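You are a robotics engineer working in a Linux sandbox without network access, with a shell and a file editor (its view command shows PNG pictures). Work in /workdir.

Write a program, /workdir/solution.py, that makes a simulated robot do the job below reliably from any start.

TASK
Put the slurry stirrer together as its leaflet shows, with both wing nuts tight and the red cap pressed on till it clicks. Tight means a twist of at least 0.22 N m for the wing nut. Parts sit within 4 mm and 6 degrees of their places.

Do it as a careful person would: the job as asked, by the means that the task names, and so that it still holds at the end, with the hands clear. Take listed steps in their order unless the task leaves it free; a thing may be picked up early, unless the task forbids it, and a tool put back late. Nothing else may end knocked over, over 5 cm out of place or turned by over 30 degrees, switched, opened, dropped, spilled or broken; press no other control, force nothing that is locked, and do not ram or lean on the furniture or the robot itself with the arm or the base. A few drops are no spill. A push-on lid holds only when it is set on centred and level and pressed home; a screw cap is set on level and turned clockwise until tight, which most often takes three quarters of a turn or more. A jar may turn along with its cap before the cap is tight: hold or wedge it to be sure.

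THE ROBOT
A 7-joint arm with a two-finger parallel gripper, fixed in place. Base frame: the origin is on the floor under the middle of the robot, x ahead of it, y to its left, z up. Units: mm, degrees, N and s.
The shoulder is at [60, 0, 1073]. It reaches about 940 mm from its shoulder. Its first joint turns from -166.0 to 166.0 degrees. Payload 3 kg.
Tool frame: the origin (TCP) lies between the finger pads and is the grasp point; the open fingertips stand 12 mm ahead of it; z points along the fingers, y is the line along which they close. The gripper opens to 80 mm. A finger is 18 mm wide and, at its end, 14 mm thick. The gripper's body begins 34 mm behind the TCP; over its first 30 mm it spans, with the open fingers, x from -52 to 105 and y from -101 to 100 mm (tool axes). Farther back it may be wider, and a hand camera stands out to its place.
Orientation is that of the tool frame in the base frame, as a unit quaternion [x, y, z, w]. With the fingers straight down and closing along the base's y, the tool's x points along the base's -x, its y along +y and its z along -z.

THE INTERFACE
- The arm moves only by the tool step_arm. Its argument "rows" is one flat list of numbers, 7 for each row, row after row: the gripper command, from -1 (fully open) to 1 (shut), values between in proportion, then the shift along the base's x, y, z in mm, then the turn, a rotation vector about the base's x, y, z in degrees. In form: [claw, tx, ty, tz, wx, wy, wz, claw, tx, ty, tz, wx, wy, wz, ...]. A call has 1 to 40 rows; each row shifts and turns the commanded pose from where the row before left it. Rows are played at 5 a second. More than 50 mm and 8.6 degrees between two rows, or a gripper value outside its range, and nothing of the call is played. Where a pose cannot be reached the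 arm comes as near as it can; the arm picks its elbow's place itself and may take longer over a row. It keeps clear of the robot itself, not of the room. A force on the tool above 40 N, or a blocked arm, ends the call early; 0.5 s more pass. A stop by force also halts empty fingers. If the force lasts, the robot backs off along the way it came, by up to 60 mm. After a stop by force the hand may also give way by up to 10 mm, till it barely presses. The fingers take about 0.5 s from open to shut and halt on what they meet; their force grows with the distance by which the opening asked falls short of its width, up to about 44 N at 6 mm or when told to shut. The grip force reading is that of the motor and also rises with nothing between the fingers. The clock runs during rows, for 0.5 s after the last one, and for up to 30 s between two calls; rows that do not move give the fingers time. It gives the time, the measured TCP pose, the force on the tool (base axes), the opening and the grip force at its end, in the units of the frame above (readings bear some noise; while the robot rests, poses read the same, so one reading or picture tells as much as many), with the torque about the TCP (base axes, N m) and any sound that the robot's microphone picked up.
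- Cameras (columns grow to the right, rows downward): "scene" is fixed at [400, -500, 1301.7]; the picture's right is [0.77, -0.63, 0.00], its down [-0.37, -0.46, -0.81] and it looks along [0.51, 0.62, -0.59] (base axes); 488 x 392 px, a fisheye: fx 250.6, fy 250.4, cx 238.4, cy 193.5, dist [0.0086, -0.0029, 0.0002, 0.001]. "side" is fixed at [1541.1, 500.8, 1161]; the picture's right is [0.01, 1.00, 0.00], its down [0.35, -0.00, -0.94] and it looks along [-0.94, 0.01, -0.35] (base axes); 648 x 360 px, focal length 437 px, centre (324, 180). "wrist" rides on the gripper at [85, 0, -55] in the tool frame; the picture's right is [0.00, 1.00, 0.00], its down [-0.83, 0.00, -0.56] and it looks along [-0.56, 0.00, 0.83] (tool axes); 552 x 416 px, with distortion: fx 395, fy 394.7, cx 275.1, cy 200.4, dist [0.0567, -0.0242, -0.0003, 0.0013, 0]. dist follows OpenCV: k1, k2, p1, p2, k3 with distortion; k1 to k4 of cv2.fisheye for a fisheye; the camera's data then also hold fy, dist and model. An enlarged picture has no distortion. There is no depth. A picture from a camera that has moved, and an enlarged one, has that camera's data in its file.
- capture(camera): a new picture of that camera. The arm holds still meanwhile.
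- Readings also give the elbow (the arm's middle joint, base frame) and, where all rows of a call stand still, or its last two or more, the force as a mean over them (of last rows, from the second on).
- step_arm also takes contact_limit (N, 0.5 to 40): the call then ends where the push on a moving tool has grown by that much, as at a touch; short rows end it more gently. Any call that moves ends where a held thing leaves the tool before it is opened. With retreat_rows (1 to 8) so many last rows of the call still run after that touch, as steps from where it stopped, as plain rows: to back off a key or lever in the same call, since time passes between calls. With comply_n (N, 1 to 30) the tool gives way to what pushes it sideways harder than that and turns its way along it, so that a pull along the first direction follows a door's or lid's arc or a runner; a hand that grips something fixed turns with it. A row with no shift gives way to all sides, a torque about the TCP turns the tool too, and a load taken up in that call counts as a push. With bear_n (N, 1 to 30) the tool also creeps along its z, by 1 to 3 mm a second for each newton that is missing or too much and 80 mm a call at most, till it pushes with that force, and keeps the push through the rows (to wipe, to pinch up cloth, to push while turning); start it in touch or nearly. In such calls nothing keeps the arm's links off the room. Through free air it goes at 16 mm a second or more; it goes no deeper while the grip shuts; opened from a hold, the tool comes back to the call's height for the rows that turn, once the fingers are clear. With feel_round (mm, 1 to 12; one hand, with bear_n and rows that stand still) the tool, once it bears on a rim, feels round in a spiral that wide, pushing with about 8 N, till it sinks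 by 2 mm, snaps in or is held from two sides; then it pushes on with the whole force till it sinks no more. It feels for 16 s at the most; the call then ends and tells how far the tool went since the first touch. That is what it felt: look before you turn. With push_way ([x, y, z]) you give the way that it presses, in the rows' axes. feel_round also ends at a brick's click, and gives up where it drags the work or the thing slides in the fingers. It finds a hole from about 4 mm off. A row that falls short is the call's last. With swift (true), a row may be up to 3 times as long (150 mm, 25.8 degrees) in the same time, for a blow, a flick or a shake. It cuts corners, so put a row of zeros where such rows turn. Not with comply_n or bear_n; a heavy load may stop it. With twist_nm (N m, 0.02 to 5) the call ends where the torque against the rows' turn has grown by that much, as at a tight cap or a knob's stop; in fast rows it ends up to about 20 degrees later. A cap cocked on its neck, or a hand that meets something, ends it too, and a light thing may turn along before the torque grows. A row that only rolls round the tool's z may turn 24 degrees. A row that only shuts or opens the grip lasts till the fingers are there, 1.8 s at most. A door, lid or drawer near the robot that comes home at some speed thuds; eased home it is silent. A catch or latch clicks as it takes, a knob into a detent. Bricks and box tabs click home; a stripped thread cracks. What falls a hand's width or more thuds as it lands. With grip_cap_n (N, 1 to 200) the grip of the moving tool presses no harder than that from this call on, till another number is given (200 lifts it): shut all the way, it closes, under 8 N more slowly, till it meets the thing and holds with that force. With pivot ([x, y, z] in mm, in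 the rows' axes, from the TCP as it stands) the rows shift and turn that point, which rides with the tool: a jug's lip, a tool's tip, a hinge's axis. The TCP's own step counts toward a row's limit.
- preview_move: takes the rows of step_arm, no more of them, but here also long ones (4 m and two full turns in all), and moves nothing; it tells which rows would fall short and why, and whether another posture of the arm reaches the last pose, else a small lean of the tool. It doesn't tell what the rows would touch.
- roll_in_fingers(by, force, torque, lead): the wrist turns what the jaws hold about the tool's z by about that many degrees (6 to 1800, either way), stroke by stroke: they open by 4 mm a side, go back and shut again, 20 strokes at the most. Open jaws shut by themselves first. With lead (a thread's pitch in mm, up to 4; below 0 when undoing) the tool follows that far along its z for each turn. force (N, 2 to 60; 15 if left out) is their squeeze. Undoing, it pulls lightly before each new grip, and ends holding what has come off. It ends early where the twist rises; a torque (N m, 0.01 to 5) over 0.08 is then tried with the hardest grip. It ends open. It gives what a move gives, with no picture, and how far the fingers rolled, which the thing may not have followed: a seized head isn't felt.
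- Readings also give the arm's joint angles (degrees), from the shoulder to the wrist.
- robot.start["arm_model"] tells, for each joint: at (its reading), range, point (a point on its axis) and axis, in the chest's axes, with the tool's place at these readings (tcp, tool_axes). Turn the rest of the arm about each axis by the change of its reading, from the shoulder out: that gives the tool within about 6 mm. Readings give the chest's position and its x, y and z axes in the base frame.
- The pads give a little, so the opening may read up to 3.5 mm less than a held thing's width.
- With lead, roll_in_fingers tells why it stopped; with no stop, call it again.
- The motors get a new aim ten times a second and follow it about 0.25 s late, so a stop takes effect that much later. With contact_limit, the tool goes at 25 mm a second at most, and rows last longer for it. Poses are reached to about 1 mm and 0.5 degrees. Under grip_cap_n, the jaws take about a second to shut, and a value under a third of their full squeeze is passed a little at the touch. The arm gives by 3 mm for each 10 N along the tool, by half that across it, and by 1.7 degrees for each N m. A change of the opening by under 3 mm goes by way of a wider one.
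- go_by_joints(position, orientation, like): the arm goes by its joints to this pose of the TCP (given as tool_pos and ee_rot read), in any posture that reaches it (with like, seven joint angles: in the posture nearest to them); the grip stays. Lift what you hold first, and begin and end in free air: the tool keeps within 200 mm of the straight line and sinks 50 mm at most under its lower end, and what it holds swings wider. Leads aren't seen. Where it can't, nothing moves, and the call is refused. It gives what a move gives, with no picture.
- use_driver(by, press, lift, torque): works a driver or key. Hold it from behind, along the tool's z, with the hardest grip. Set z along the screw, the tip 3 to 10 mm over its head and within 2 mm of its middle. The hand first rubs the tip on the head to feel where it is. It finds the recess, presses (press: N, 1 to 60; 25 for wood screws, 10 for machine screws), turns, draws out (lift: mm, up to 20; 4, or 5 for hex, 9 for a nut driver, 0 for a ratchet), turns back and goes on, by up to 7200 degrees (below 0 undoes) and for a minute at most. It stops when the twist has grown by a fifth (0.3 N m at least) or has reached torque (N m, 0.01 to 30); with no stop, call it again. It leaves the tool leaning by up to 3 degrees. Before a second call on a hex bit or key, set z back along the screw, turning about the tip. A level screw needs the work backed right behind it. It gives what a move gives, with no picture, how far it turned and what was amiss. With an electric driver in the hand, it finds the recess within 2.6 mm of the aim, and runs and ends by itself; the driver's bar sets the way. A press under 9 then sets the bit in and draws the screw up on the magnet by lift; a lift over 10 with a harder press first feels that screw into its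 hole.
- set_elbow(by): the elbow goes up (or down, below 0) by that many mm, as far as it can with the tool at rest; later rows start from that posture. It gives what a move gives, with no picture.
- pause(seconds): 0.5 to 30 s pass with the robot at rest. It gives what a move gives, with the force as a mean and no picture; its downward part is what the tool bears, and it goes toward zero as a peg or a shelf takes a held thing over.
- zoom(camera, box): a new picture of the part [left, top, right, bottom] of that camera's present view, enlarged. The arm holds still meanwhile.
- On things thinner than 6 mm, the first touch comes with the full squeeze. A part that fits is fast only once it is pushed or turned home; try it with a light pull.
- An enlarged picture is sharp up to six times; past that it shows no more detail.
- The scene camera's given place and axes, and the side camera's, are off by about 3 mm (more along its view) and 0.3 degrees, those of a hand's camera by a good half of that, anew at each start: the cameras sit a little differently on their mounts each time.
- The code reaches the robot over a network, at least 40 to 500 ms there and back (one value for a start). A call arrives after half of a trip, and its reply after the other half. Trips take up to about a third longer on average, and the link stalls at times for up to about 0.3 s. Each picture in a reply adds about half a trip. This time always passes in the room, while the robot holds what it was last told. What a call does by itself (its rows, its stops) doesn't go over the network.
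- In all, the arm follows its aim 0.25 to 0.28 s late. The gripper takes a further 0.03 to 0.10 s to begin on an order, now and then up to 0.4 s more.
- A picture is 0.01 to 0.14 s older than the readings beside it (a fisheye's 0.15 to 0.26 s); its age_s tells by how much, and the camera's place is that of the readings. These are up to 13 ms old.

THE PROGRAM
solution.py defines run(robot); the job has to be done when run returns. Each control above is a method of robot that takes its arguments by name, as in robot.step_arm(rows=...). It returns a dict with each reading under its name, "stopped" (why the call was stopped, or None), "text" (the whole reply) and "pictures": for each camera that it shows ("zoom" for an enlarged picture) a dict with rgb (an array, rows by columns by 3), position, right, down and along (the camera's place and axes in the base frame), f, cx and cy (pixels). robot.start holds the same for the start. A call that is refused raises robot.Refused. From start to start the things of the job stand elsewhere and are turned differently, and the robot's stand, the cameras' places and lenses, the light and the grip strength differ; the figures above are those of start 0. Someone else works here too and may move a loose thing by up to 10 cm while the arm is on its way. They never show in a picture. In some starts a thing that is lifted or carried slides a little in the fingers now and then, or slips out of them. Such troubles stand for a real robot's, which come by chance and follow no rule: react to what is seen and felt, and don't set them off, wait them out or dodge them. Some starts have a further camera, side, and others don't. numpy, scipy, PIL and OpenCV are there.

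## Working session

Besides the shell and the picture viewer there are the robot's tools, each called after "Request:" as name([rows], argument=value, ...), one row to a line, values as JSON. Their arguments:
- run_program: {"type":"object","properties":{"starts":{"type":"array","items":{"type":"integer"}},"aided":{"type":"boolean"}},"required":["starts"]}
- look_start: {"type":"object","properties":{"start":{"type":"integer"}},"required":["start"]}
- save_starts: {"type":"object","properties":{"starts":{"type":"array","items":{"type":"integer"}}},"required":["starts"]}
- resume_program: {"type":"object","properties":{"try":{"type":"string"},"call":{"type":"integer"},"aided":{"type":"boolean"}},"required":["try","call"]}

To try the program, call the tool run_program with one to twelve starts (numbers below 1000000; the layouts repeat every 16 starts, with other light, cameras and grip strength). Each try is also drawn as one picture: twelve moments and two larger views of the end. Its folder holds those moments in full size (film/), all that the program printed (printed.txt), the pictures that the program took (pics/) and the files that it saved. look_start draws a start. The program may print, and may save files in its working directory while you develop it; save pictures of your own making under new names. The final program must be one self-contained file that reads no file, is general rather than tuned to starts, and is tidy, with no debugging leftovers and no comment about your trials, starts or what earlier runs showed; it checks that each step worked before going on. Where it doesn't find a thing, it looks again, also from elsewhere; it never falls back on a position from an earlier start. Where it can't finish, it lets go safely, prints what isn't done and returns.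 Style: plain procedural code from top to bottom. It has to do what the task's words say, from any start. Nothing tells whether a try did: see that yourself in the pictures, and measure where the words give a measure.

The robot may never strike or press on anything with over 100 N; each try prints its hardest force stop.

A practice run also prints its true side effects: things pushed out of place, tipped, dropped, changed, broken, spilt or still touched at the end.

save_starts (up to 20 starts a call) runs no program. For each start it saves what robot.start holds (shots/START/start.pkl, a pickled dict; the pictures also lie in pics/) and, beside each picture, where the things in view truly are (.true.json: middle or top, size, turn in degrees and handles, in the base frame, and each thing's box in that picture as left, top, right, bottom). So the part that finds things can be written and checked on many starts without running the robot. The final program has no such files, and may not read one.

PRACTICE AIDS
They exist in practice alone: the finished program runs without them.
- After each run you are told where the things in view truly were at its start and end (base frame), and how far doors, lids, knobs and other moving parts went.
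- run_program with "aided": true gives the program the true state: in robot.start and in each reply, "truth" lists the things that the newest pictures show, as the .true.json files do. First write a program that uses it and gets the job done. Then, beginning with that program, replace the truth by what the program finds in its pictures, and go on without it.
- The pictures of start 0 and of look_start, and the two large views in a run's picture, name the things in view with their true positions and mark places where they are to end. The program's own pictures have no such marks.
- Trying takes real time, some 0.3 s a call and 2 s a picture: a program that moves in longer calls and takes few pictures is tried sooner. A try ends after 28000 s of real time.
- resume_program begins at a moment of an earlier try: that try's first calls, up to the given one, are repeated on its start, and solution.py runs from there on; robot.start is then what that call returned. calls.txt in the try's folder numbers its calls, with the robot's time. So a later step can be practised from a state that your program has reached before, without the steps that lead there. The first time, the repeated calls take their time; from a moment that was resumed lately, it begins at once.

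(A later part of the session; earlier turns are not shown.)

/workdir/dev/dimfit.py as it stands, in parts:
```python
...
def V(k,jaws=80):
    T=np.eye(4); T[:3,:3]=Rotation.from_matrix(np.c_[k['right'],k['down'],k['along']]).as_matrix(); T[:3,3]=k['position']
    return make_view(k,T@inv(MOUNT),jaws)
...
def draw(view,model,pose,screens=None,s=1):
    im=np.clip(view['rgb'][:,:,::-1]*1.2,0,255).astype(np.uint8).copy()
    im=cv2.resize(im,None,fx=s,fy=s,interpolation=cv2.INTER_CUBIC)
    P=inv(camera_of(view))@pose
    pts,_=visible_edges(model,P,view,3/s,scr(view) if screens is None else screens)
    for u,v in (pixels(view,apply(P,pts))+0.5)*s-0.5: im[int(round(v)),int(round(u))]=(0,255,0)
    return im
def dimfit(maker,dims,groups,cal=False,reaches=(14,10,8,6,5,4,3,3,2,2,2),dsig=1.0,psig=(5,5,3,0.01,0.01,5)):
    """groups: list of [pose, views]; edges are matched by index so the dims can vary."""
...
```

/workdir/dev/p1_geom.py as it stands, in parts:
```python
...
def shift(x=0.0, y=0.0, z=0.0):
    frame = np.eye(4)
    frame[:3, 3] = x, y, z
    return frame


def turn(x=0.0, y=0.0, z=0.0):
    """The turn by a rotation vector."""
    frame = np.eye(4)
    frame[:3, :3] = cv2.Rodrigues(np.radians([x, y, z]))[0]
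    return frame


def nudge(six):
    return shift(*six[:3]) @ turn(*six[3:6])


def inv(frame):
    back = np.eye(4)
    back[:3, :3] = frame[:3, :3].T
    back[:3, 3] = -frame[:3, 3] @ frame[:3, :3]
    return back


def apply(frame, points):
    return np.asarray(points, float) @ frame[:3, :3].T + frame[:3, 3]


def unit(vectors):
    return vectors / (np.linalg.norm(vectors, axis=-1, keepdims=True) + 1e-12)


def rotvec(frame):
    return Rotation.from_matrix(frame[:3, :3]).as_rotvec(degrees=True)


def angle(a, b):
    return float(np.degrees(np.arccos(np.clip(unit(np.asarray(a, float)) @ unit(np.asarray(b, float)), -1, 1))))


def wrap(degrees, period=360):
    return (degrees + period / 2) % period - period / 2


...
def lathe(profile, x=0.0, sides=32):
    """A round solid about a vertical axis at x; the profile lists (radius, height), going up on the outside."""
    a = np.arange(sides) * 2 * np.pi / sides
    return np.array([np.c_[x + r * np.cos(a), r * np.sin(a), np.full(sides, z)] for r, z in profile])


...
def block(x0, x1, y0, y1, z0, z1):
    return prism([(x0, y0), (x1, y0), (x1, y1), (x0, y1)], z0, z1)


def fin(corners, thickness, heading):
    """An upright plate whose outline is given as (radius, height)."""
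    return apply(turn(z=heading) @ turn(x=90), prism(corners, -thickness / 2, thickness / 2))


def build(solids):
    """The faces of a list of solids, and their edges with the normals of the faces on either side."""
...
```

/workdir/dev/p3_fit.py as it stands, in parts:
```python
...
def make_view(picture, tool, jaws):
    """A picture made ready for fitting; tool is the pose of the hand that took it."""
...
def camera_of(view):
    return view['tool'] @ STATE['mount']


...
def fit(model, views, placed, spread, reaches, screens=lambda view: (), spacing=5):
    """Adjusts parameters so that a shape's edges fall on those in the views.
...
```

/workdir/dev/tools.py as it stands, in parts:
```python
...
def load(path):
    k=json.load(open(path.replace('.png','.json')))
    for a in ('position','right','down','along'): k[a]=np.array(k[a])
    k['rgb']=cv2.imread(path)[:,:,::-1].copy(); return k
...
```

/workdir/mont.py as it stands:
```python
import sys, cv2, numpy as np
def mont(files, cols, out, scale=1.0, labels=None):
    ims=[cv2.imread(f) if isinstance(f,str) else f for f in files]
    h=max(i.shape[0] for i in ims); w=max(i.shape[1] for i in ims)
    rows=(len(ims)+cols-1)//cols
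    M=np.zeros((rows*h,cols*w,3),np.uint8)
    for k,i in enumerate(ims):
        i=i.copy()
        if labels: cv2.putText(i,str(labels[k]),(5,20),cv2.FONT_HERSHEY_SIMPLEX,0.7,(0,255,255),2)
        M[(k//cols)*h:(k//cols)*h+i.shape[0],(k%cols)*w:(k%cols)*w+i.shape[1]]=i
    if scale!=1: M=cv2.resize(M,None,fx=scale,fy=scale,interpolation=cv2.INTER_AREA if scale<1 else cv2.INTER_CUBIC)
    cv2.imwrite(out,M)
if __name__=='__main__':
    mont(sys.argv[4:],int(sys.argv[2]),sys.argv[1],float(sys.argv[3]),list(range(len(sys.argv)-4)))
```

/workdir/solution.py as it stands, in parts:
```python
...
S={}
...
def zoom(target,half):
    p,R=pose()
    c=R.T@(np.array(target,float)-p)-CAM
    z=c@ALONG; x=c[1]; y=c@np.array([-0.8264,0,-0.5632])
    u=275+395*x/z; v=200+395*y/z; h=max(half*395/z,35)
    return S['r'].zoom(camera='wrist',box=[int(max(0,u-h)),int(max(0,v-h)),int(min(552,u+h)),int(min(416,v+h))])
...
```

View /workdir/v/a.png

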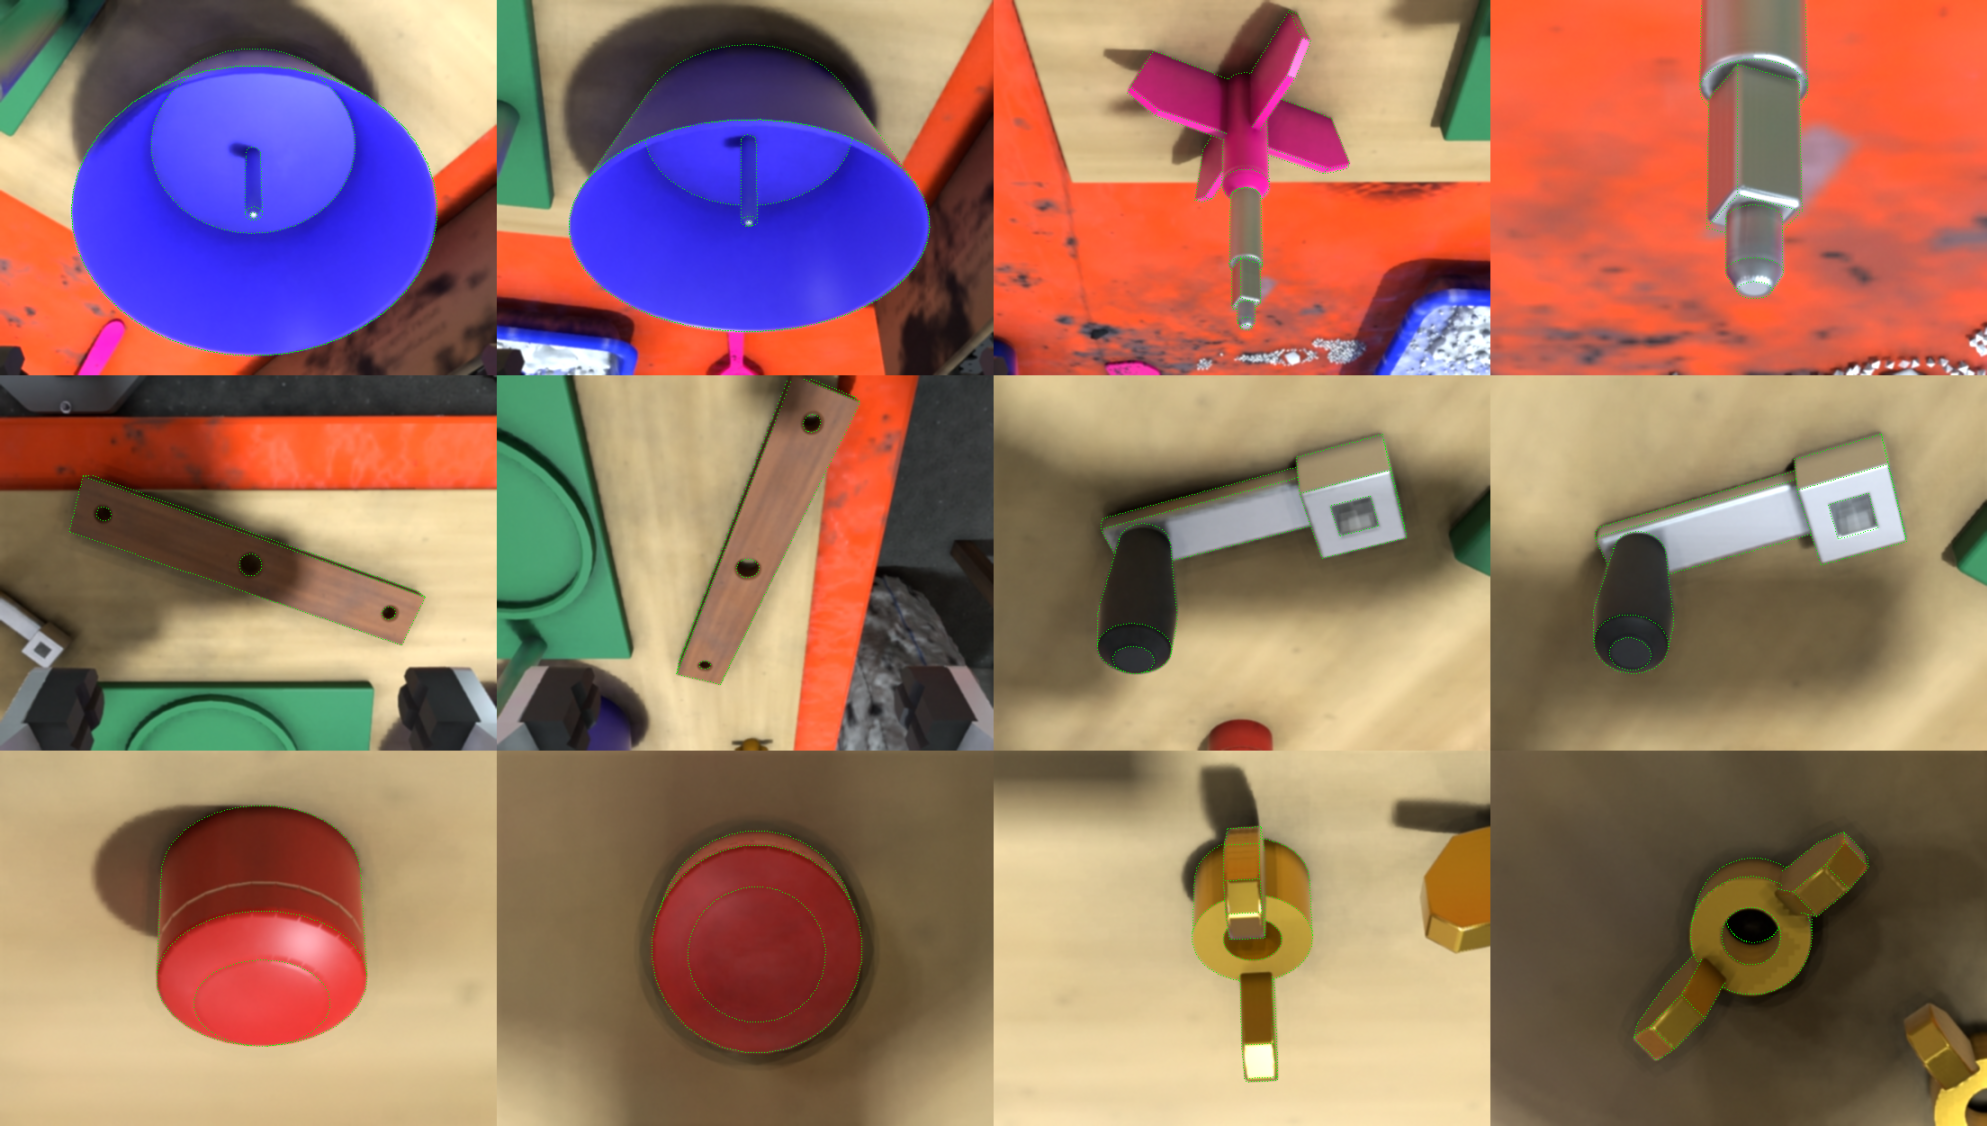

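```bash
cd /workdir; cat > dev/d3.py <<'E'
exec(open('/workdir/dev/dimfit.py').read())
np.set_printoptions(suppress=True,precision=2)
T,out=pickle.load(open('/workdir/runs/006_start8/views.pkl','rb'))
for n,r,k in out[::2]:
    v=V(k); P=np.eye(4); P[:3,:3]=Rotation.from_quat(r['ee_rot']).as_matrix(); P[:3,3]=r['tool_pos']
    print(n[:8],P[:3,3],v['tool'][:3,3]-P[:3,3],rotvec(v['tool']@inv(P)),rotvec(inv(P)@v['tool']),k['f'])
E
python3 dev/d3.py
```

```text
stand [ 558.3  394.2 1040.6] [-0.09  0.92 -0.09] [0.  0.  0.1] [ 0.03 -0.   -0.1 ] 499.0
stand [ 558.3  394.2 1040.6] [-0.09  1.02 -0.19] [-0.   0.   0.1] [ 0.04 -0.   -0.1 ] 2366.9
stand [ 577.4  333.3 1031.2] [ 0.21  0.79 -0.19] [ 0.01 -0.01  0.08] [ 0.02 -0.01 -0.08] 2168.4
stand [ 552.8  438.2 1005.1] [ 0.23  0.95 -0.17] [0.02 0.03 0.08] [ 0.03  0.04 -0.07] 453.6
stand [ 552.8  438.2 1005.1] [ 0.23  0.95 -0.17] [0.02 0.03 0.08] [ 0.03  0.03 -0.07] 1976.8
stand [ 575.2  417.4 1021. ] [ 0.27  0.49 -0.04] [0.07 0.03 0.03] [ 0.07  0.05 -0.01] 2375.4
stand [444.8 317.5 983.6] [0.2  0.88 0.04] [0.11 0.06 0.08] [-0.15 -0.   -0.05] 496.2
stand [444.8 317.5 983.6] [0.2  0.88 0.03] [0.11 0.07 0.08] [-0.15  0.   -0.05] 2369.8
small st [468.8 596.5 946.8] [ 0.18  1.08 -0.1 ] [-0.04 -0.01  0.13] [ 0.01 -0.   -0.14] 651.8
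stirrer  [533.9 180.6 951.5] [ 0.43  0.97 -0.17] [0.07 0.02 0.09] [-0.09  0.02 -0.07] 695.3
stirrer  [625.5 179.7 981.3] [0.45 0.64 0.1 ] [ 0.02 -0.    0.05] [ 0.02 -0.02 -0.05] 695.3
stirrer  [607.8 201.1 979.1] [ 0.18  0.86 -0.06] [0.07 0.11 0.12] [ 0.06  0.12 -0.11] 698.2
bridge b [406.3 423.5 947. ] [ 0.35  0.85 -0.36] [0.05 0.01 0.11] [-0.01  0.01 -0.12] 438.5
bridge b [477.4 411.9 934.9] [ 0.17  0.36 -0.15] [0.06 0.07 0.09] [ 0.04 -0.08 -0.09] 439.5
crank [429.2 299.5 959.3] [ 0.37  1.14 -0.02] [-0.01  0.09  0.05] [ 0.07  0.05 -0.07] 1187.0
shaft ca [466.8 166.2 854.1] [ 0.52  0.78 -0.39] [0.05 0.1  0.11] [-0.08  0.1  -0.09] 1874.4
wing nut [362.2 652.4 875.1] [ 0.26  0.79 -0.27] [0.06 0.07 0.05] [-0.07  0.07 -0.04] 1485.5
wing nut [426.3 631.1 880.3] [ 0.24  0.56 -0.05] [0.08 0.05 0.14] [ 0.01 -0.09 -0.14] 1484.5
```

```bash
cd /workdir; cat > dev/p2_kit.py <<'E'

# ---------------------------------------------------------------- the kit; each part's origin is under its axis

POST_X, PLATE_TOP, SHOULDER, STUD_TOP = 102.0, 10.7, 97.5, 120.5

STAND = build([block(-120, 120, -72, 72, 0, PLATE_TOP),
               lathe([(67.4, PLATE_TOP), (67.4, 17.3), (61, 17.3), (61, PLATE_TOP)], sides=48)]
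              + [lathe([(9, PLATE_TOP), (9, SHOULDER), (3.9, SHOULDER), (3.9, 117.5), (3, STUD_TOP), (0, STUD_TOP)], x)
                 for x in (-POST_X, POST_X)])
BOWL = build([lathe([(0, 0), (56, 0), (77.3, 72.3), (74.7, 72.6), (53.5, 3.5), (0, 3.5)], sides=48),
              lathe([(3.8, 3.5), (3.8, 55), (1.6, 58), (0, 58)], sides=16)])
PADDLE = build([lathe([(0, 0), (9.5, 0), (9.5, 60), (6, 66), (6, 98.5), (0, 98.5)]),
                block(-3.8, 3.8, -3.8, 3.8, 98.5, 114.8), lathe([(3, 114.8), (3, 121), (1.8, 123), (0, 123)], sides=20)]
               + [fin([(8, 0), (45.8, 0), (52.8, 28.2), (40, 36), (8, 36)], 3.9, a) for a in (0, 90, 180, 270)])
BAR = build([block(-120, 120, -19, 19, 0, 14)]
            + [lathe([(r, 14), (r - 1, 13)], x, 24) for x, r in ((-POST_X, 5), (0, 7.6), (POST_X, 5))])
NUT = build([lathe([(4.4, 0), (9, 0), (9, 13), (4.4, 13), (4.4, 0)])]
            + [fin([(7, 2.3), (16, 6), (21, 15.6), (21, 23), (17.2, 25.6), (11, 24.1), (7.4, 12)], 4.9, a)
               for a in (0, 180)])
CRANK = build([block(-10.9, 10.9, -10.9, 10.9, 0, 15.5), block(10.9, 64, -8, 8, 0, 5.6),
               lathe([(6.6, 5.6), (9.5, 33.3), (8.5, 42.6), (4.7, 46), (0, 46)], 55),
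               apply(turn(z=45), lathe([(7, 15.5), (5.8, 14.5)], sides=4))])
CAP = build([lathe([(0, 0), (11, 0), (11, 15), (7, 18), (0, 18)])])

E
cat > dev/x_motion.py <<'E'
import pickle
np.set_printoptions(suppress=True,precision=2)
STATE={}
MOUNT=shift(85,0,-55)@turn(y=-34.2)@turn(z=90)
DOWN=turn(y=180)
LOG=[]
def begin(robot):
    STATE.update(robot=robot,mount=MOUNT.copy(),bias=np.zeros(6),claw=-1.0); note(robot.start)
def note(reply):
    STATE['reply']=reply
    raw=np.eye(4); raw[:3,:3]=Rotation.from_quat(reply['ee_rot']).as_matrix(); raw[:3,3]=reply['tool_pos']
    STATE['raw']=raw; rebias(); return reply
def rebias():
    t=turn(*STATE['bias'][3:])@STATE['raw']; t[:3,3]=STATE['raw'][:3,3]+STATE['bias'][:3]; STATE['tool']=t
def show(tag=''):
    r=STATE['reply']; t=STATE['tool']
    if 'stand' in STATE: t=inv(STATE['stand'])@t
    print(tag,'t',r['time_s'],t[:3,3],split(t),'F',r.get('mean force',r['ft_force']),'T',r['ft_torque'],'w',r['grip_width'],'g',r['gripper_force'],'J',np.round(r['joint angles']),'STOP' if r['stopped'] else '',r['stopped'] or '',[l for l in r['text'].split('\n') if l.split(':')[0] not in ('time_s','tool_pos','ee_rot','ft_force','mean force','ft_torque','grip_width','gripper_force','joint angles','elbow','chest position','chest axes',"joints allow a turn about the tool's z of",'stopped')])
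def split(tool):
    z=tool[:3,2]; ax=np.cross([0,0,-1],z); lean=unit(ax)*angle([0,0,-1],z)
    flat=turn(*-lean)@tool
    return np.array([lean[0],lean[1],np.degrees(np.arctan2(-flat[1,0],-flat[0,0]))])
def posed(p,lean_yaw): return shift(*p)@turn(lean_yaw[0],lean_yaw[1],0)@turn(z=lean_yaw[2])@DOWN
def unwrapped(tool):
    a=split(tool); mid=np.degrees(np.arctan2(tool[1,3],tool[0,3]-60))+45; a[2]=mid+wrap(a[2]-mid); return a
def play(rows,**kw):
    for i in range(0,len(rows),40):
        r=note(STATE['robot'].step_arm(rows=[float(x) for row in rows[i:i+40] for x in row],**kw))
        if r['stopped']: break
    return r
def move(goal,step=45,rest=1,**kw):
    t=STATE['tool']; a,b=unwrapped(t),unwrapped(goal)
    n=max(1,int(np.ceil(max(np.linalg.norm(goal[:3,3]-t[:3,3])/step,(np.linalg.norm((b-a)[:2])+abs((b-a)[2]))/8))))
    path=[posed(t[:3,3]+(goal[:3,3]-t[:3,3])*s,a+(b-a)*s) for s in np.linspace(0,1,n+1)]
    rows=[[STATE['claw'],*(q[:3,3]-p[:3,3]),*rotvec(q@inv(p))] for p,q in zip(path,path[1:])]
    return play(rows+[[STATE['claw'],0,0,0,0,0,0]]*rest,**kw)
def err(goal): return np.r_[goal[:3,3]-STATE['tool'][:3,3],rotvec(goal@inv(STATE['tool']))]
def settle(goal,n=4):
    for i in range(n):
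        e=err(goal); print('   err',e)
        if np.abs(e[:2]).max()<.4 and np.abs(e[3:]).max()<.4: break
        move(goal,rest=0)
def travel(goal,h):
    t=STATE['tool'].copy(); g=goal.copy()
    if t[2,3]<h: t[2,3]=h; move(t,rest=0)
    g[2,3]=max(h,g[2,3]); move(g,rest=0)
    if goal[2,3]<h: move(goal)
def jaws(w=None,**kw):
    STATE['claw']=1.0 if w is None else float(1-w/40)
    return play([[STATE['claw'],0,0,0,0,0,0]],**kw)
def fingers(w):
    s=[block(-9.5,9.5,w/2,w/2+15,-6.5,12.5), fin([(w/2+7,-6),(w/2+12,-34),(w/2+27,-34),(w/2+27,-22),(w/2+16,-6)],22,90)]
    return build(s+[apply(turn(z=180),x) for x in s])
def scr(view): return [(fingers(view['jaws']),inv(STATE['mount']))]
def snap(points,margin=6,tag=''):
    c=apply(inv(STATE['tool']@STATE['mount']),points); uv=c[:,:2]/np.maximum(c[:,2:],10)*395+[275,200]; m=margin*395/c[:,2].mean()
    lo,hi=uv.min(0)-m,uv.max(0)+m; mid=(lo+hi)/2; half=np.maximum((hi-lo)/2,[46,35])
    box=np.clip(np.r_[mid-half,mid+half],0,[552,416,552,416])
    k=STATE['robot'].zoom(camera='wrist',box=[int(b) for b in box])['pictures']['zoom']
    T=np.eye(4); T[:3,:3]=Rotation.from_matrix(np.c_[k['right'],k['down'],k['along']]).as_matrix(); T[:3,3]=k['position']; T=T@inv(MOUNT)
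    STATE['bias']=np.r_[T[:3,3]-STATE['raw'][:3,3],rotvec(T@inv(STATE['raw']))]; rebias()
    LOG.append((tag,k,STATE['reply']['grip_width'])); pickle.dump(LOG,open('log.pkl','wb'))
    return make_view(k,T,STATE['reply']['grip_width'])
def verts(model): return np.concatenate([s.reshape(-1,3) for s in model['solids']])
def viewpose(c,yaw,pitch,dist):
    R=turn(z=yaw)@DOWN@turn(y=pitch); cam=R@MOUNT
    return shift(*(np.array(c)-cam[:3,2]*dist-cam[:3,3]))@R
def truth(name,r=None):
    return [t for t in (r or STATE['reply']).get('truth',[]) if name in t['name']]
def tr(name):
    for t in truth(name): print('   TRUTH',t['name'],apply(inv(STATE['stand']),t['centre']),t['yaw'],t['tilt'])
def locate(model,P0,views,spread=(5,5,1,.3,.3,5)):
    x,s=fit(model,views,lambda x,v: inv(camera_of(v))@P0@nudge(x),spread,(20,14,10,6,4,3,2),scr)
    print('   locate',x,round(s,2)); return P0@nudge(x)
def inhand(model,G,spread=(3,1,3,2,4,2),tag=''):
    v=snap(apply(STATE['tool']@G,verts(model)),tag=tag)
    x,s=fit(model,[v],lambda x,v: inv(STATE['mount'])@nudge(x)@G,spread,(14,10,6,4,3,2),scr)
    print('   inhand',x,round(s,2)); return nudge(x)@G
def calibrate(P0,az):
    vs=[]
    for yaw,pitch,d in [(az-45,15,330),(az+45,-5,320),(az+135,15,330)]:
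        travel(viewpose(apply(P0,[0,0,40]),yaw,pitch,d),950)
        vs.append(snap(apply(P0,verts(STAND)),tag='stand'))
        for x in (-102,102): vs.append(snap(apply(P0,[[x,0,90],[x,0,121]]),15,tag='stand'))
    x,s=fit(STAND,vs,lambda x,v: inv(v['tool']@MOUNT@nudge(x[6:]))@P0@nudge(x),[5,5,3,.01,.01,3,2,2,2,.3,.3,.3],(25,18,12,8,5,4,3,2,2),scr)
    print('calib',x,s); STATE['mount']=MOUNT@nudge(x[6:]); STATE['stand']=P0@nudge(x)
E
cat > dev/e4.py <<'E'
def run(robot):
    begin(robot)
    T={}
    for t in robot.start['truth']: T.setdefault(t['name'],[]).append(t)
    calibrate(shift(578,395,759.5)@turn(z=-90),35); S=STATE['stand']
    def P(name,i=0,off=0):
        t=T[name][i]; return shift(t['centre'][0],t['centre'][1]+1,759.5)@turn(z=t['yaw'])@shift(off)
    def pick(model,P0,grasp,opening,dist,h):
        tool=P0@grasp; travel(shift(z=dist)@tool,h); 
        P1=locate(model,P0,[snap(apply(P0,verts(model)),tag='pre')]); tool=P1@grasp
        jaws(opening); move(shift(z=12)@tool); settle(shift(z=12)@tool,2); move(tool,step=6,contact_limit=6); show('at grasp'); jaws(); show('shut')
        G=inv(STATE['tool'])@P1
        move(shift(z=30)@STATE['tool'],rest=2); show('lifted')
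        return G
    def put(model,G,goal,above,h,tag,limit=6):
        travel(shift(z=above+15)@goal@inv(G),h)
        G=inhand(model,G,tag=tag); tool=goal@inv(G)
        move(shift(z=above)@tool); settle(shift(z=above)@tool); show('above')
        d=above+3; n=int(d/3)
        play([[1,0,0,-d/n,0,0,0]]*n,contact_limit=limit); show('touch'); print('   part at',(inv(goal)@STATE['tool']@G)[:3,3]); 
        note(robot.pause(seconds=0.5)); show('pause')
        return G
    def leave(w,name):
        jaws(w); show('open'); move(shift(z=70)@STATE['tool']); snap(apply(S,[[-120,0,100],[120,0,100],[0,70,0],[0,-70,0]]),tag='after'); note(robot.pause(seconds=0.5)); tr(name)
    # bowl
    G=pick(BOWL,P('small stirrer bowl')@turn(z=90+45),shift(z=53)@DOWN@turn(y=-8),24,110,960)
    put(BOWL,G,S@shift(z=PLATE_TOP)@turn(z=90+45),12,960,'bowl'); leave(24,'bowl')
    B=locate(BOWL,S@shift(z=PLATE_TOP),[snap(apply(S,verts(BOWL)),tag='bowl in')])
    # paddle
    G=pick(PADDLE,P('stirrer paddle')@turn(z=90),shift(z=104)@DOWN,30,70,980)
    put(PADDLE,G,B@shift(z=4)@turn(z=90),60,1020,'paddle'); leave(30,'paddle')
    Pd=locate(PADDLE,B@shift(z=4),[snap(apply(S,verts(PADDLE)),tag='paddle in')],(2,2,5,2,2,3))
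    # bar
    G=pick(BAR,P('bridge bar'),shift(z=14)@turn(z=0)@DOWN,56,130,960)
    put(BAR,G,S@shift(z=SHOULDER)@turn(z=180),48,950,'bar'); leave(56,'bar')
    # nut
    G=pick(NUT,P('wing nut',1),shift(z=14.5)@DOWN,32,70,940)
    put(NUT,G,S@shift(-102,0,STUD_TOP-4)@turn(z=-120),10,930,'nut')
E
cat dev/p1_geom.py dev/p2_kit.py dev/p3_fit.py dev/x_motion.py dev/e4.py > solution.py
```

```text
(no output)
```

Request:
run_program(starts=[8], aided=true)

```text
start 8: the program ran to its end; ended at 122 s after 109 calls; force stops 4, the hardest at 41 N; side effects: none; picture: runs/007_start8/film.png
truly, at the start (base frame, mm): small stirrer bowl middle [583.0, 617.0, 795.0], turned -90.0 degrees; stirrer paddle middle [626.0, 180.0, 820.0], turned -26.0 degrees; bridge bar middle [412.0, 424.0, 766.0], turned 70.0 degrees; crank middle [455.0, 257.0, 782.0], turned -132.0 degrees; wing nut middle [397.0, 697.0, 772.0], turned -93.0 degrees; wing nut middle [408.0, 652.0, 772.0], turned 4.0 degrees; shaft cap middle [505.0, 168.0, 768.0], turned -97.0 degrees; stirrer leaflet middle [619.0, -176.0, 883.0], turned -72.0 degrees
truly, at the end (base frame, mm): small stirrer bowl middle [580.0, 396.0, 807.0], turned -90.0 degrees; stirrer paddle middle [579.0, 396.0, 836.0], turned -90.0 degrees; bridge bar middle [578.0, 395.0, 863.0], turned 90.0 degrees; crank middle [455.0, 257.0, 782.0], turned -132.0 degrees; wing nut middle [397.0, 697.0, 772.0], turned -93.0 degrees; wing nut middle [408.0, 652.0, 772.0], turned 4.0 degrees; shaft cap middle [505.0, 168.0, 768.0], turned -97.0 degrees; stirrer stand middle [578.0, 395.0, 819.0], turned -90.0 degrees; plywood work board middle [528.0, 395.0, 754.0], turned -90.0 degrees; pink serving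 spoon middle [843.0, 654.0, 757.0], turned 10.0 degrees; low brown carton middle [534.0, 877.0, 797.0], turned 90.0 degrees; shallow starch tray middle [969.0, 415.0, 767.0], turned 85.0 degrees
ol changed by as much as was asked; the commanded pose now lies on the row's line, as far along as the tool got"]
   part at [-0.68 -0.49 -0.86]
pause t 93.9 [ -0.61  -0.49 119.58] [   2.02   -0.05 -179.93] F [3.29, -1.12, 0.11] T [-0.05, -0.03, -0.21] w 37.0 g 37.6 J [ 28.  31.  10. 105. -10.  43. -46.]   ['stops so far: 2, the hardest at 40 N']
open t 94.9 [ -1.42  -1.88 119.67] [   2.02   -0.04 -179.45] F [1.07, -0.38, 0.18] T [-0.03, 0.01, 0.01] w 56.1 g 0.0 J [ 28.  31.  10. 106. -10.  43. -47.]   ['stops so far: 2, the hardest at 40 N']
   TRUTH bridge bar [  1.27   0.02 104.95] 90.0 0
   locate [ 0.06 -0.5  -1.11  0.08  0.13  0.38] 0.6
   err [ -2.71  -7.36 -17.76  -4.57   0.6   -0.47]
   err [ -2.51  -8.76 -17.26  -5.48   0.57  -0.58]
at grasp t 107.1 [-264.37 -164.03   47.33] [ 0.64  3.25 94.62] F [-0.5, 0.5, 0.8] T [-0.01, 0.05, 0.04] w 32.1 g 0.0 J [59. 53.  4. 77. -3. 46. 58.] STOP stopped in row 2: the force on the tool changed by as much as was asked; the commanded pose now lies on the row's line, as far along as the tool got ['stops so far: 4, the hardest at 41 N', "stopped in row 2: the force on the tool changed by as much as was asked; the commanded pose now lies on the row's line, as far along as the tool got"]
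shut t 108.2 [-263.47 -164.23   48.63] [ 0.46  2.33 94.16] F [-0.65, -0.58, 2.43] T [0.03, 0.0, 0.0] w 0.0 g 29.6 J [59. 54.  4. 76. -3. 48. 59.]   ['stops so far: 4, the hardest at 41 N']
lifted t 109.3 [-263.87 -163.53   77.23] [ 0.35  2.09 94.16] F [0.26, -0.3, 0.29] T [0.01, -0.01, -0.01] w 0.0 g 28.7 J [59. 51.  4. 77. -3. 50. 59.]   ['stops so far: 4, the hardest at 41 N']
   inhand [ 0.53 -0.02  0.21  0.07  0.92  0.01] 0.02
   err [-1.19  0.47  1.71  0.17 -0.08  0.15]
   err [ 0.11 -0.43 -0.49  0.2   0.03  0.15]
   err [ 0.81  0.27 -0.39 -0.28  0.03 -0.34]
   err [ 0.01 -0.43 -0.29  0.17 -0.08  0.15]
above t 119.3 [-100.1    -7.47  174.18] [  -2.57   -1.35 -120.04] F [0.1, -0.2, -0.4] T [0.02, -0.05, 0.01] w 0.0 g 28.6 J [ 24.  42.  27.  82. -19.  64. -96.]   ['stops so far: 4, the hardest at 41 N']
touch t 120.7 [-99.3   -7.27 161.89] [  -2.57   -1.35 -120.04] F [0.2, 0.8, 0.3] T [-0.02, -0.01, -0.02] w 0.0 g 29.2 J [ 24.  42.  27.  82. -19.  62. -96.]   ['stops so far: 4, the hardest at 41 N']
   part at [-0.09  0.13 -3.21]
pause t 121.8 [-99.4   -7.27 162.19] [  -2.57   -1.35 -120.04] F [0.12, 0.28, 0.11] T [-0.01, -0.01, 0.01] w 0.0 g 28.7 J [ 24.  42.  27.  82. -19.  62. -96.]   ['stops so far: 4, the hardest at 41 N']
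```

```bash
cd /workdir; R=$(ls -d runs/* | tail -1); cat $R/printed.txt | cut -c1-260 | head -70; tail -1 $R/calls.txt
```

```text
calib [-1.29 -0.03 -1.45 -0.    0.01  0.35 -1.38  0.64 -0.75  0.01  0.01 -0.06] 0.561086205867961
   locate [ 1.18 -0.43 -1.64  0.1  -0.03  0.15] 0.56
   err [ 1.49 -1.39  1.    0.04  0.08 -0.14]
   err [-0.71 -0.39 -1.4   0.04  0.07  0.01]
at grasp t 21.6 [-222.31    6.67   52.95] [  5.53   5.84 134.58] F [-0.8, -0.3, 0.1] T [0.02, -0.02, -0.02] w 24.4 g 0.1 J [48. 65.  3. 56. -4. 51.  7.]   []
shut t 22.6 [-222.21    6.77   52.95] [  5.53   5.84 134.58] F [-0.29, 0.06, -0.14] T [0.03, 0.0, 0.03] w 7.3 g 37.9 J [48. 65.  3. 56. -4. 51.  7.]   []
lifted t 23.8 [-221.32    6.36   83.05] [  5.53   5.84 134.58] F [-0.1, -0.41, -0.61] T [0.0, 0.02, -0.01] w 7.3 g 38.1 J [48. 62.  3. 58. -4. 53.  7.]   []
   inhand [ 0.53  0.21 -1.03  0.01  0.08 -0.14] 0.72
   err [-0.43  1.45 -0.45  0.15 -0.35 -0.  ]
   err [-0.03  0.25  0.05 -0.49  0.   -0.02]
   err [-0.03 -0.05  0.45  0.08  0.12 -0.09]
above t 31.1 [-0.47 -0.13 74.5 ] [  5.7    5.77 134.74] F [0.3, -0.1, -2.3] T [-0.01, 0.02, -0.02] w 7.3 g 38.2 J [ 36.  34.   2. 110.   0.  28.  -8.]   []
touch t 32.9 [ 0.05  1.96 65.  ] [  5.82   5.81 134.63] F [-1.4, -0.3, 0.2] T [0.03, -0.03, -0.02] w 7.3 g 37.8 J [ 36.  35.   2. 110.   0.  27.  -8.] STOP stopped in row 5: the force on the tool changed by as much as was asked; the commanded pose now lies on 
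   part at [ 1.3  -2.    2.05]
pause t 33.9 [ 0.14  1.06 65.1 ] [  5.71   5.77 134.63] F [0.33, -0.09, 0.15] T [-0.01, -0.04, 0.0] w 7.3 g 38.0 J [ 36.  35.   2. 110.   0.  27.  -8.]   []
open t 34.9 [ 0.14  1.16 65.2 ] [  5.71   5.77 134.63] F [0.07, 0.06, 0.06] T [0.0, 0.05, -0.04] w 24.4 g 0.1 J [ 36.  35.   2. 110.   0.  27.  -8.]   []
   TRUTH small stirrer bowl [ 1.28  0.02 48.95] -90.0 0
   locate [ 0.16  1.64  0.88  0.11  0.09 -0.26] 0.54
   locate [ 0.51 -0.67 -1.47  0.05 -0.14  0.37] 0.67
   err [ 0.79  2.7  -1.15  0.11  0.02  0.42]
   err [-1.21 -0.1  -0.45 -0.46  0.07 -0.25]
at grasp t 46.4 [216.46  48.12 104.38] [  0.04   0.02 153.8 ] F [0.2, -0.1, -0.3] T [0.01, -0.02, 0.0] w 30.3 g 0.1 J [ 20.  25.  -2. 118.   1.  37. -47.]   []
shut t 47.4 [216.56  48.02 104.88] [  0.    -0.14 153.8 ] F [0.27, 0.12, 0.98] T [-0.06, -0.12, 0.05] w 10.9 g 38.5 J [ 20.  25.  -2. 118.   1.  37. -47.]   []
lifted t 48.6 [216.25  48.22 133.48] [ -0.06  -0.04 153.8 ] F [0.09, -0.2, -0.2] T [-0.03, -0.02, 0.0] w 10.9 g 37.0 J [ 20.  22.  -2. 117.   1.  41. -47.]   []
   inhand [ 0.62 -1.59 -0.57 -1.41 -0.32  0.24] 0.68
   err [ 1.    0.78 -0.02 -0.35  0.41  0.23]
   err [ 0.6  -0.52 -0.52  0.33 -0.27  0.24]
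   err [-1.2   0.08 -0.32 -0.24  0.07 -0.22]
   err [ 0.   -0.42 -0.22  0.1  -0.04  0.12]
above t 57.7 [ -0.42   1.66 180.94] [-0.51 -1.3  89.75] F [-0.3, -0.8, -1.4] T [0.02, 0.03, 0.05] w 10.9 g 37.8 J [ 39.  27.  -2. 101.  -0.  53.  38.]   []
touch t 62.9 [ -1.7    1.57 120.74] [-0.39 -1.41 89.75] F [-1.2, -0.5, 0.2] T [-0.01, -0.05, 0.0] w 10.9 g 37.5 J [ 39.  32.  -1. 102.  -0.  47.  38.] STOP stopped in row 21: the force on the tool changed by as much as was asked; the commanded pose now lies on
   part at [0.22 1.34 0.92]
pause t 64.0 [ -1.7    1.57 120.74] [-0.39 -1.41 89.75] F [-0.32, -0.14, 0.45] T [-0.01, -0.01, 0.01] w 10.9 g 38.1 J [ 39.  32.  -1. 102.  -0.  47.  38.]   []
open t 65.0 [ -0.9    1.46 120.74] [-0.39 -1.41 89.75] F [-0.16, -0.01, 0.18] T [-0.04, -0.02, 0.0] w 29.8 g 0.1 J [ 39.  32.  -1. 102.  -0.  47.  38.]   []
   TRUTH stirrer paddle [ 0.28  1.02 77.95] -90.0 0
   locate [ 0.01  0.06  1.44  0.19 -0.1   0.19] 0.7
   locate [-0.51 -0.46 -0.79 -0.   -0.11  0.57] 0.73
   err [  0.36  -1.81 -20.95   0.23  -0.     0.48]
   err [  0.76  -4.41 -13.25  -0.15   2.12   0.33]
at grasp t 77.5 [ -30.99 -168.8    22.79] [  0.58   0.1  160.72] F [-0.8, 0.5, -0.7] T [-0.02, -0.03, 0.05] w 55.8 g 0.0 J [ 41.  30.   8. 126. -12.  24. -12.] STOP stopped in row 3: the force on the tool changed by as much as was asked; the commanded pose now
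shut t 79.0 [ -30.59 -168.71   22.79] [  0.58   0.1  160.72] F [-0.44, 0.24, 0.35] T [0.04, 0.0, 0.01] w 37.0 g 37.8 J [ 41.  30.   8. 126. -12.  24. -12.]   ['stops so far: 2, the hardest at 40 N']
lifted t 80.2 [ -30.79 -167.71   52.69] [  0.58   0.1  160.72] F [-0.43, -0.34, -0.37] T [-0.01, 0.0, 0.04] w 37.0 g 37.9 J [ 40.  26.  10. 127. -10.  27. -13.]   ['stops so far: 2, the hardest at 40 N']
   inhand [ 0.78  2.61  0.6  -1.42  0.06 -0.35] 0.77
   err [ 0.78 -0.94 -0.14  0.3  -0.23  0.09]
   err [-0.42 -0.34  0.06 -0.27  0.18  0.08]
   err [ 0.38 -0.54 -0.64  0.21  0.34  0.09]
   err [-0.62 -0.34 -0.34 -0.19 -0.39  0.08]
above t 88.5 [ -1.23  -1.29 168.17] [   2.1     0.04 -179.45] F [-0.2, 0.1, -1.2] T [-0.01, 0.0, -0.06] w 37.0 g 38.4 J [ 28.  27.  11. 105.  -8.  48. -48.]   ['stops so far: 2, the hardest at 40 N']
touch t 92.8 [ -0.61  -0.39 119.48] [   1.86   -0.05 -179.93] F [3.3, -0.2, -0.4] T [-0.11, -0.03, 0.03] w 37.0 g 37.3 J [ 28.  31.  10. 105. -10.  43. -46.] STOP stopped in row 17: the force on the tool changed by as much as was asked; the commanded pose now 
   part at [-0.68 -0.49 -0.86]
pause t 93.9 [ -0.61  -0.49 119.58] [   2.02   -0.05 -179.93] F [3.29, -1.12, 0.11] T [-0.05, -0.03, -0.21] w 37.0 g 37.6 J [ 28.  31.  10. 105. -10.  43. -46.]   ['stops so far: 2, the hardest at 40 N']
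open t 94.9 [ -1.42  -1.88 119.67] [   2.02   -0.04 -179.45] F [1.07, -0.38, 0.18] T [-0.03, 0.01, 0.01] w 56.1 g 0.0 J [ 28.  31.  10. 106. -10.  43. -47.]   ['stops so far: 2, the hardest at 40 N']
   TRUTH bridge bar [  1.27   0.02 104.95] 90.0 0
   locate [ 0.06 -0.5  -1.11  0.08  0.13  0.38] 0.6
   err [ -2.71  -7.36 -17.76  -4.57   0.6   -0.47]
   err [ -2.51  -8.76 -17.26  -5.48   0.57  -0.58]
at grasp t 107.1 [-264.37 -164.03   47.33] [ 0.64  3.25 94.62] F [-0.5, 0.5, 0.8] T [-0.01, 0.05, 0.04] w 32.1 g 0.0 J [59. 53.  4. 77. -3. 46. 58.] STOP stopped in row 2: the force on the tool changed by as much as was asked; the commanded pose now lies on th
shut t 108.2 [-263.47 -164.23   48.63] [ 0.46  2.33 94.16] F [-0.65, -0.58, 2.43] T [0.03, 0.0, 0.0] w 0.0 g 29.6 J [59. 54.  4. 76. -3. 48. 59.]   ['stops so far: 4, the hardest at 41 N']
lifted t 109.3 [-263.87 -163.53   77.23] [ 0.35  2.09 94.16] F [0.26, -0.3, 0.29] T [0.01, -0.01, -0.01] w 0.0 g 28.7 J [59. 51.  4. 77. -3. 50. 59.]   ['stops so far: 4, the hardest at 41 N']
   inhand [ 0.53 -0.02  0.21  0.07  0.92  0.01] 0.02
   err [-1.19  0.47  1.71  0.17 -0.08  0.15]
   err [ 0.11 -0.43 -0.49  0.2   0.03  0.15]
   err [ 0.81  0.27 -0.39 -0.28  0.03 -0.34]
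   err [ 0.01 -0.43 -0.29  0.17 -0.08  0.15]
above t 119.3 [-100.1    -7.47  174.18] [  -2.57   -1.35 -120.04] F [0.1, -0.2, -0.4] T [0.02, -0.05, 0.01] w 0.0 g 28.6 J [ 24.  42.  27.  82. -19.  64. -96.]   ['stops so far: 4, the hardest at 41 N']
touch t 120.7 [-99.3   -7.27 161.89] [  -2.57   -1.35 -120.04] F [0.2, 0.8, 0.3] T [-0.02, -0.01, -0.02] w 0.0 g 29.2 J [ 24.  42.  27.  82. -19.  62. -96.]   ['stops so far: 4, the hardest at 41 N']
   part at [-0.09  0.13 -3.21]
pause t 121.8 [-99.4   -7.27 162.19] [  -2.57   -1.35 -120.04] F [0.12, 0.28, 0.11] T [-0.01, -0.01, 0.01] w 0.0 g 28.7 J [ 24.  42.  27.  82. -19.  62. -96.]   ['stops so far: 4, the hardest at 41 N']
109 121.8 s pause
```

```bash
cd /workdir; sed -n 84,98p runs/007_start8/calls.txt; cat > dev/e5.py <<'E'
def P(x,y,yaw,off=0): return shift(x,y+1,759.5)@turn(z=yaw)@shift(off)
def pick(model,P0,grasp,opening,dist,h):
    tool=P0@grasp; travel(shift(z=dist)@tool,h); 
    P1=locate(model,P0,[snap(apply(P0,verts(model)),tag='pre')]); tool=P1@grasp
    jaws(opening); move(shift(z=12)@tool); settle(shift(z=12)@tool,2); move(tool,step=6,contact_limit=6); show('at grasp'); jaws(); show('shut')
    G=inv(STATE['tool'])@P1
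    move(shift(z=30)@STATE['tool'],rest=2); show('lifted')
    return G
def put(model,G,goal,above,h,tag,limit=6):
    travel(shift(z=above+15)@goal@inv(G),h)
    G=inhand(model,G,tag=tag); tool=goal@inv(G)
    move(shift(z=above)@tool); settle(shift(z=above)@tool); show('above')
    d=above+3; n=int(d/3)
    play([[1,0,0,-d/n,0,0,0]]*n,contact_limit=limit); show('touch'); print('   part at',(inv(goal)@STATE['tool']@G)[:3,3]); 
    note(STATE['robot'].pause(seconds=0.5)); show('pause')
    return G
def start(robot):
    begin(robot); STATE['mount']=MOUNT@nudge([-0.68,1.07,-2.33,-0.01,-0.1,0.02]); STATE['stand']=shift(578.03,396.23,759.5)@turn(z=-89.78)
    return STATE['stand']
E
cat > dev/e6.py <<'E'
def run(robot):
    S=start(robot); jaws(70)
    G=pick(NUT,P(408,652,4),shift(z=19)@turn(z=90)@DOWN,56,90,940)
    G=put(NUT,G,S@shift(-102,0,STUD_TOP-6)@turn(z=90+120+90),12,940,'nut',4)
    snap(apply(S,[[-102,0,100],[-102,0,140]]),20,'on stud')
    def at(): return (inv(S)@STATE['tool']@G)
    for i in range(6):
        play([[1,0,0,0,0,0,-15]]*3,bear_n=4,twist_nm=0.3); show('turn'); print('  nut',at()[:3,3]); tr('wing')
    snap(apply(S,[[-102,0,100],[-102,0,140]]),20,'turned')
    play([[1,0,0,1,0,0,0]]*3,contact_limit=5); show('pull')
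    jaws(56); snap(apply(S,[[-102,0,100],[-102,0,140]]),20,'released'); tr('wing')
E
cat dev/p1_geom.py dev/p2_kit.py dev/p3_fit.py dev/x_motion.py dev/e5.py dev/e6.py > solution.py
```

```text
84 92.8 s step_arm
85 93.9 s pause
86 94.9 s step_arm
87 96.1 s step_arm
88 96.2 s zoom
89 97.5 s pause
90 100.5 s step_arm
91 101.8 s step_arm
92 101.9 s zoom
93 103.0 s step_arm
94 104.2 s step_arm
95 105.1 s step_arm
96 106.2 s step_arm
97 107.1 s step_arm
98 108.2 s step_arm
```

```bash
cd /workdir; sed -i 's/turn(z=90+120+90)/turn(z=230)/' dev/e6.py; cat dev/p1_geom.py dev/p2_kit.py dev/p3_fit.py dev/x_motion.py dev/e5.py dev/e6.py > solution.py
```

```text
(no output)
```

Request:
resume_program(try="runs/007_start8", call=89, aided=true)

```text
start 8: the program ran to its end; ended at 131 s after 31 calls; force stops 2, the hardest at 40 N; side effects: none; picture: runs/008_start8/film.png
truly, at the start (base frame, mm): small stirrer bowl middle [583.0, 617.0, 795.0], turned -90.0 degrees; stirrer paddle middle [626.0, 180.0, 820.0], turned -26.0 degrees; bridge bar middle [412.0, 424.0, 766.0], turned 70.0 degrees; crank middle [455.0, 257.0, 782.0], turned -132.0 degrees; wing nut middle [397.0, 697.0, 772.0], turned -93.0 degrees; wing nut middle [408.0, 652.0, 772.0], turned 4.0 degrees; shaft cap middle [505.0, 168.0, 768.0], turned -97.0 degrees; stirrer leaflet middle [619.0, -176.0, 883.0], turned -72.0 degrees
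truly, at the end (base frame, mm): small stirrer bowl middle [580.0, 396.0, 807.0], turned -90.0 degrees; stirrer paddle middle [579.0, 396.0, 836.0], turned -90.0 degrees; bridge bar middle [578.0, 395.0, 863.0], turned 90.0 degrees; crank middle [455.0, 257.0, 782.0], turned -132.0 degrees; wing nut middle [397.0, 697.0, 772.0], turned -93.0 degrees; wing nut middle [578.0, 497.0, 890.0], turned -130.0 degrees; shaft cap middle [505.0, 168.0, 768.0], turned -97.0 degrees; stirrer stand middle [578.0, 395.0, 819.0], turned -90.0 degrees; plywood work board middle [528.0, 395.0, 754.0], turned -90.0 degrees; pink serving spoon middle [843.0, 654.0, 757.0], turned 10.0 degrees; low brown carton middle [533.0, 875.0, 797.0], turned 90.0 degrees; shallow starch tray middle [969.0, 415.0, 767.0], turned 85.0 degrees
t 121.3 [-101.63    0.78  136.86] [  0.26  -0.93 -40.23] F [0.24, 0.5, 0.08] T [0.02, 0.01, 0.01] w 41.0 g 37.9 J [  18.   47.   35.   83.  -30.   60. -170.]   ['stops so far: 2, the hardest at 40 N']
turn t 122.7 [-101.63    1.1   137.15] [ -0.6   -0.81 -85.02] F [-1.4, -0.9, 3.9] T [-0.05, 0.02, -0.03] w 41.0 g 37.9 J [  23.   45.   28.   82.  -23.   59. -129.]   ['stops so far: 2, the hardest at 40 N']
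  nut [-101.55    1.29  118.77]
   TRUTH wing nut [-301.46 -179.87   12.5 ] -93.0 0
   TRUTH wing nut [-100.77    0.36  130.5 ] 95.0 0
turn t 123.9 [-101.83    1.2   136.75] [  -1.02   -0.25 -130.2 ] F [0.0, 1.5, 3.5] T [-0.1, 0.05, -0.08] w 41.0 g 38.0 J [ 28.  44.  21.  83. -16.  58. -88.]   ['stops so far: 2, the hardest at 40 N']
  nut [-101.61    1.28  118.37]
   TRUTH wing nut [-301.46 -179.87   12.5 ] -93.0 0
   TRUTH wing nut [-100.77    0.36  130.5 ] 50.0 0
turn t 125.2 [-101.93    1.5   136.65] [  -0.98    0.55 -175.12] F [2.6, 2.0, 3.8] T [-0.01, 0.05, 0.01] w 41.0 g 38.3 J [ 33.  42.  14.  84. -10.  56. -46.]   ['stops so far: 2, the hardest at 40 N']
  nut [-101.72    1.37  118.27]
   TRUTH wing nut [-301.46 -179.87   12.5 ] -93.0 0
   TRUTH wing nut [-100.77    0.36  130.5 ] 5.0 0
turn t 126.5 [-101.73    1.7   136.45] [ -0.19   1.1  139.84] F [2.2, 3.5, 1.6] T [-0.04, 0.07, 0.06] w 41.0 g 38.0 J [39. 41.  6. 85. -4. 54. -4.]   ['stops so far: 2, the hardest at 40 N']
  nut [-101.68    1.5   118.07]
   TRUTH wing nut [-301.46 -179.87   12.5 ] -93.0 0
   TRUTH wing nut [-100.77    0.36  130.5 ] -40.0 0
turn t 127.7 [-101.42    2.1   136.55] [ 0.7   0.85 94.64] F [2.1, 1.4, 2.6] T [-0.06, 0.03, 0.01] w 41.0 g 38.5 J [46. 40. -2. 86.  2. 53. 38.]   ['stops so far: 2, the hardest at 40 N']
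  nut [-101.52    1.95  118.17]
   TRUTH wing nut [-301.46 -179.87   12.5 ] -93.0 0
   TRUTH wing nut [-100.77    0.36  130.5 ] -85.0 0
turn t 128.9 [-101.13    1.9   136.45] [ 0.99  0.24 49.95] F [1.6, 1.0, 2.1] T [-0.05, 0.08, -0.04] w 41.0 g 38.3 J [ 52.  41. -10.  86.   8.  53.  80.]   ['stops so far: 2, the hardest at 40 N']
  nut [-101.34    1.82  118.07]
   TRUTH wing nut [-301.46 -179.87   12.5 ] -93.0 0
   TRUTH wing nut [-100.77    0.36  129.5 ] -130.0 0
pull t 130.2 [-101.45    1.41  136.13] [ 1.05  0.28 49.57] F [3.1, 1.4, -0.4] T [-0.04, 0.03, 0.02] w 41.0 g 37.7 J [ 52.  41. -10.  86.   8.  53.  80.]   ['stops so far: 2, the hardest at 40 N']
   TRUTH wing nut [-301.46 -179.87   12.5 ] -93.0 0
   TRUTH wing nut [-100.77    0.36  130.5 ] -130.0 0
```

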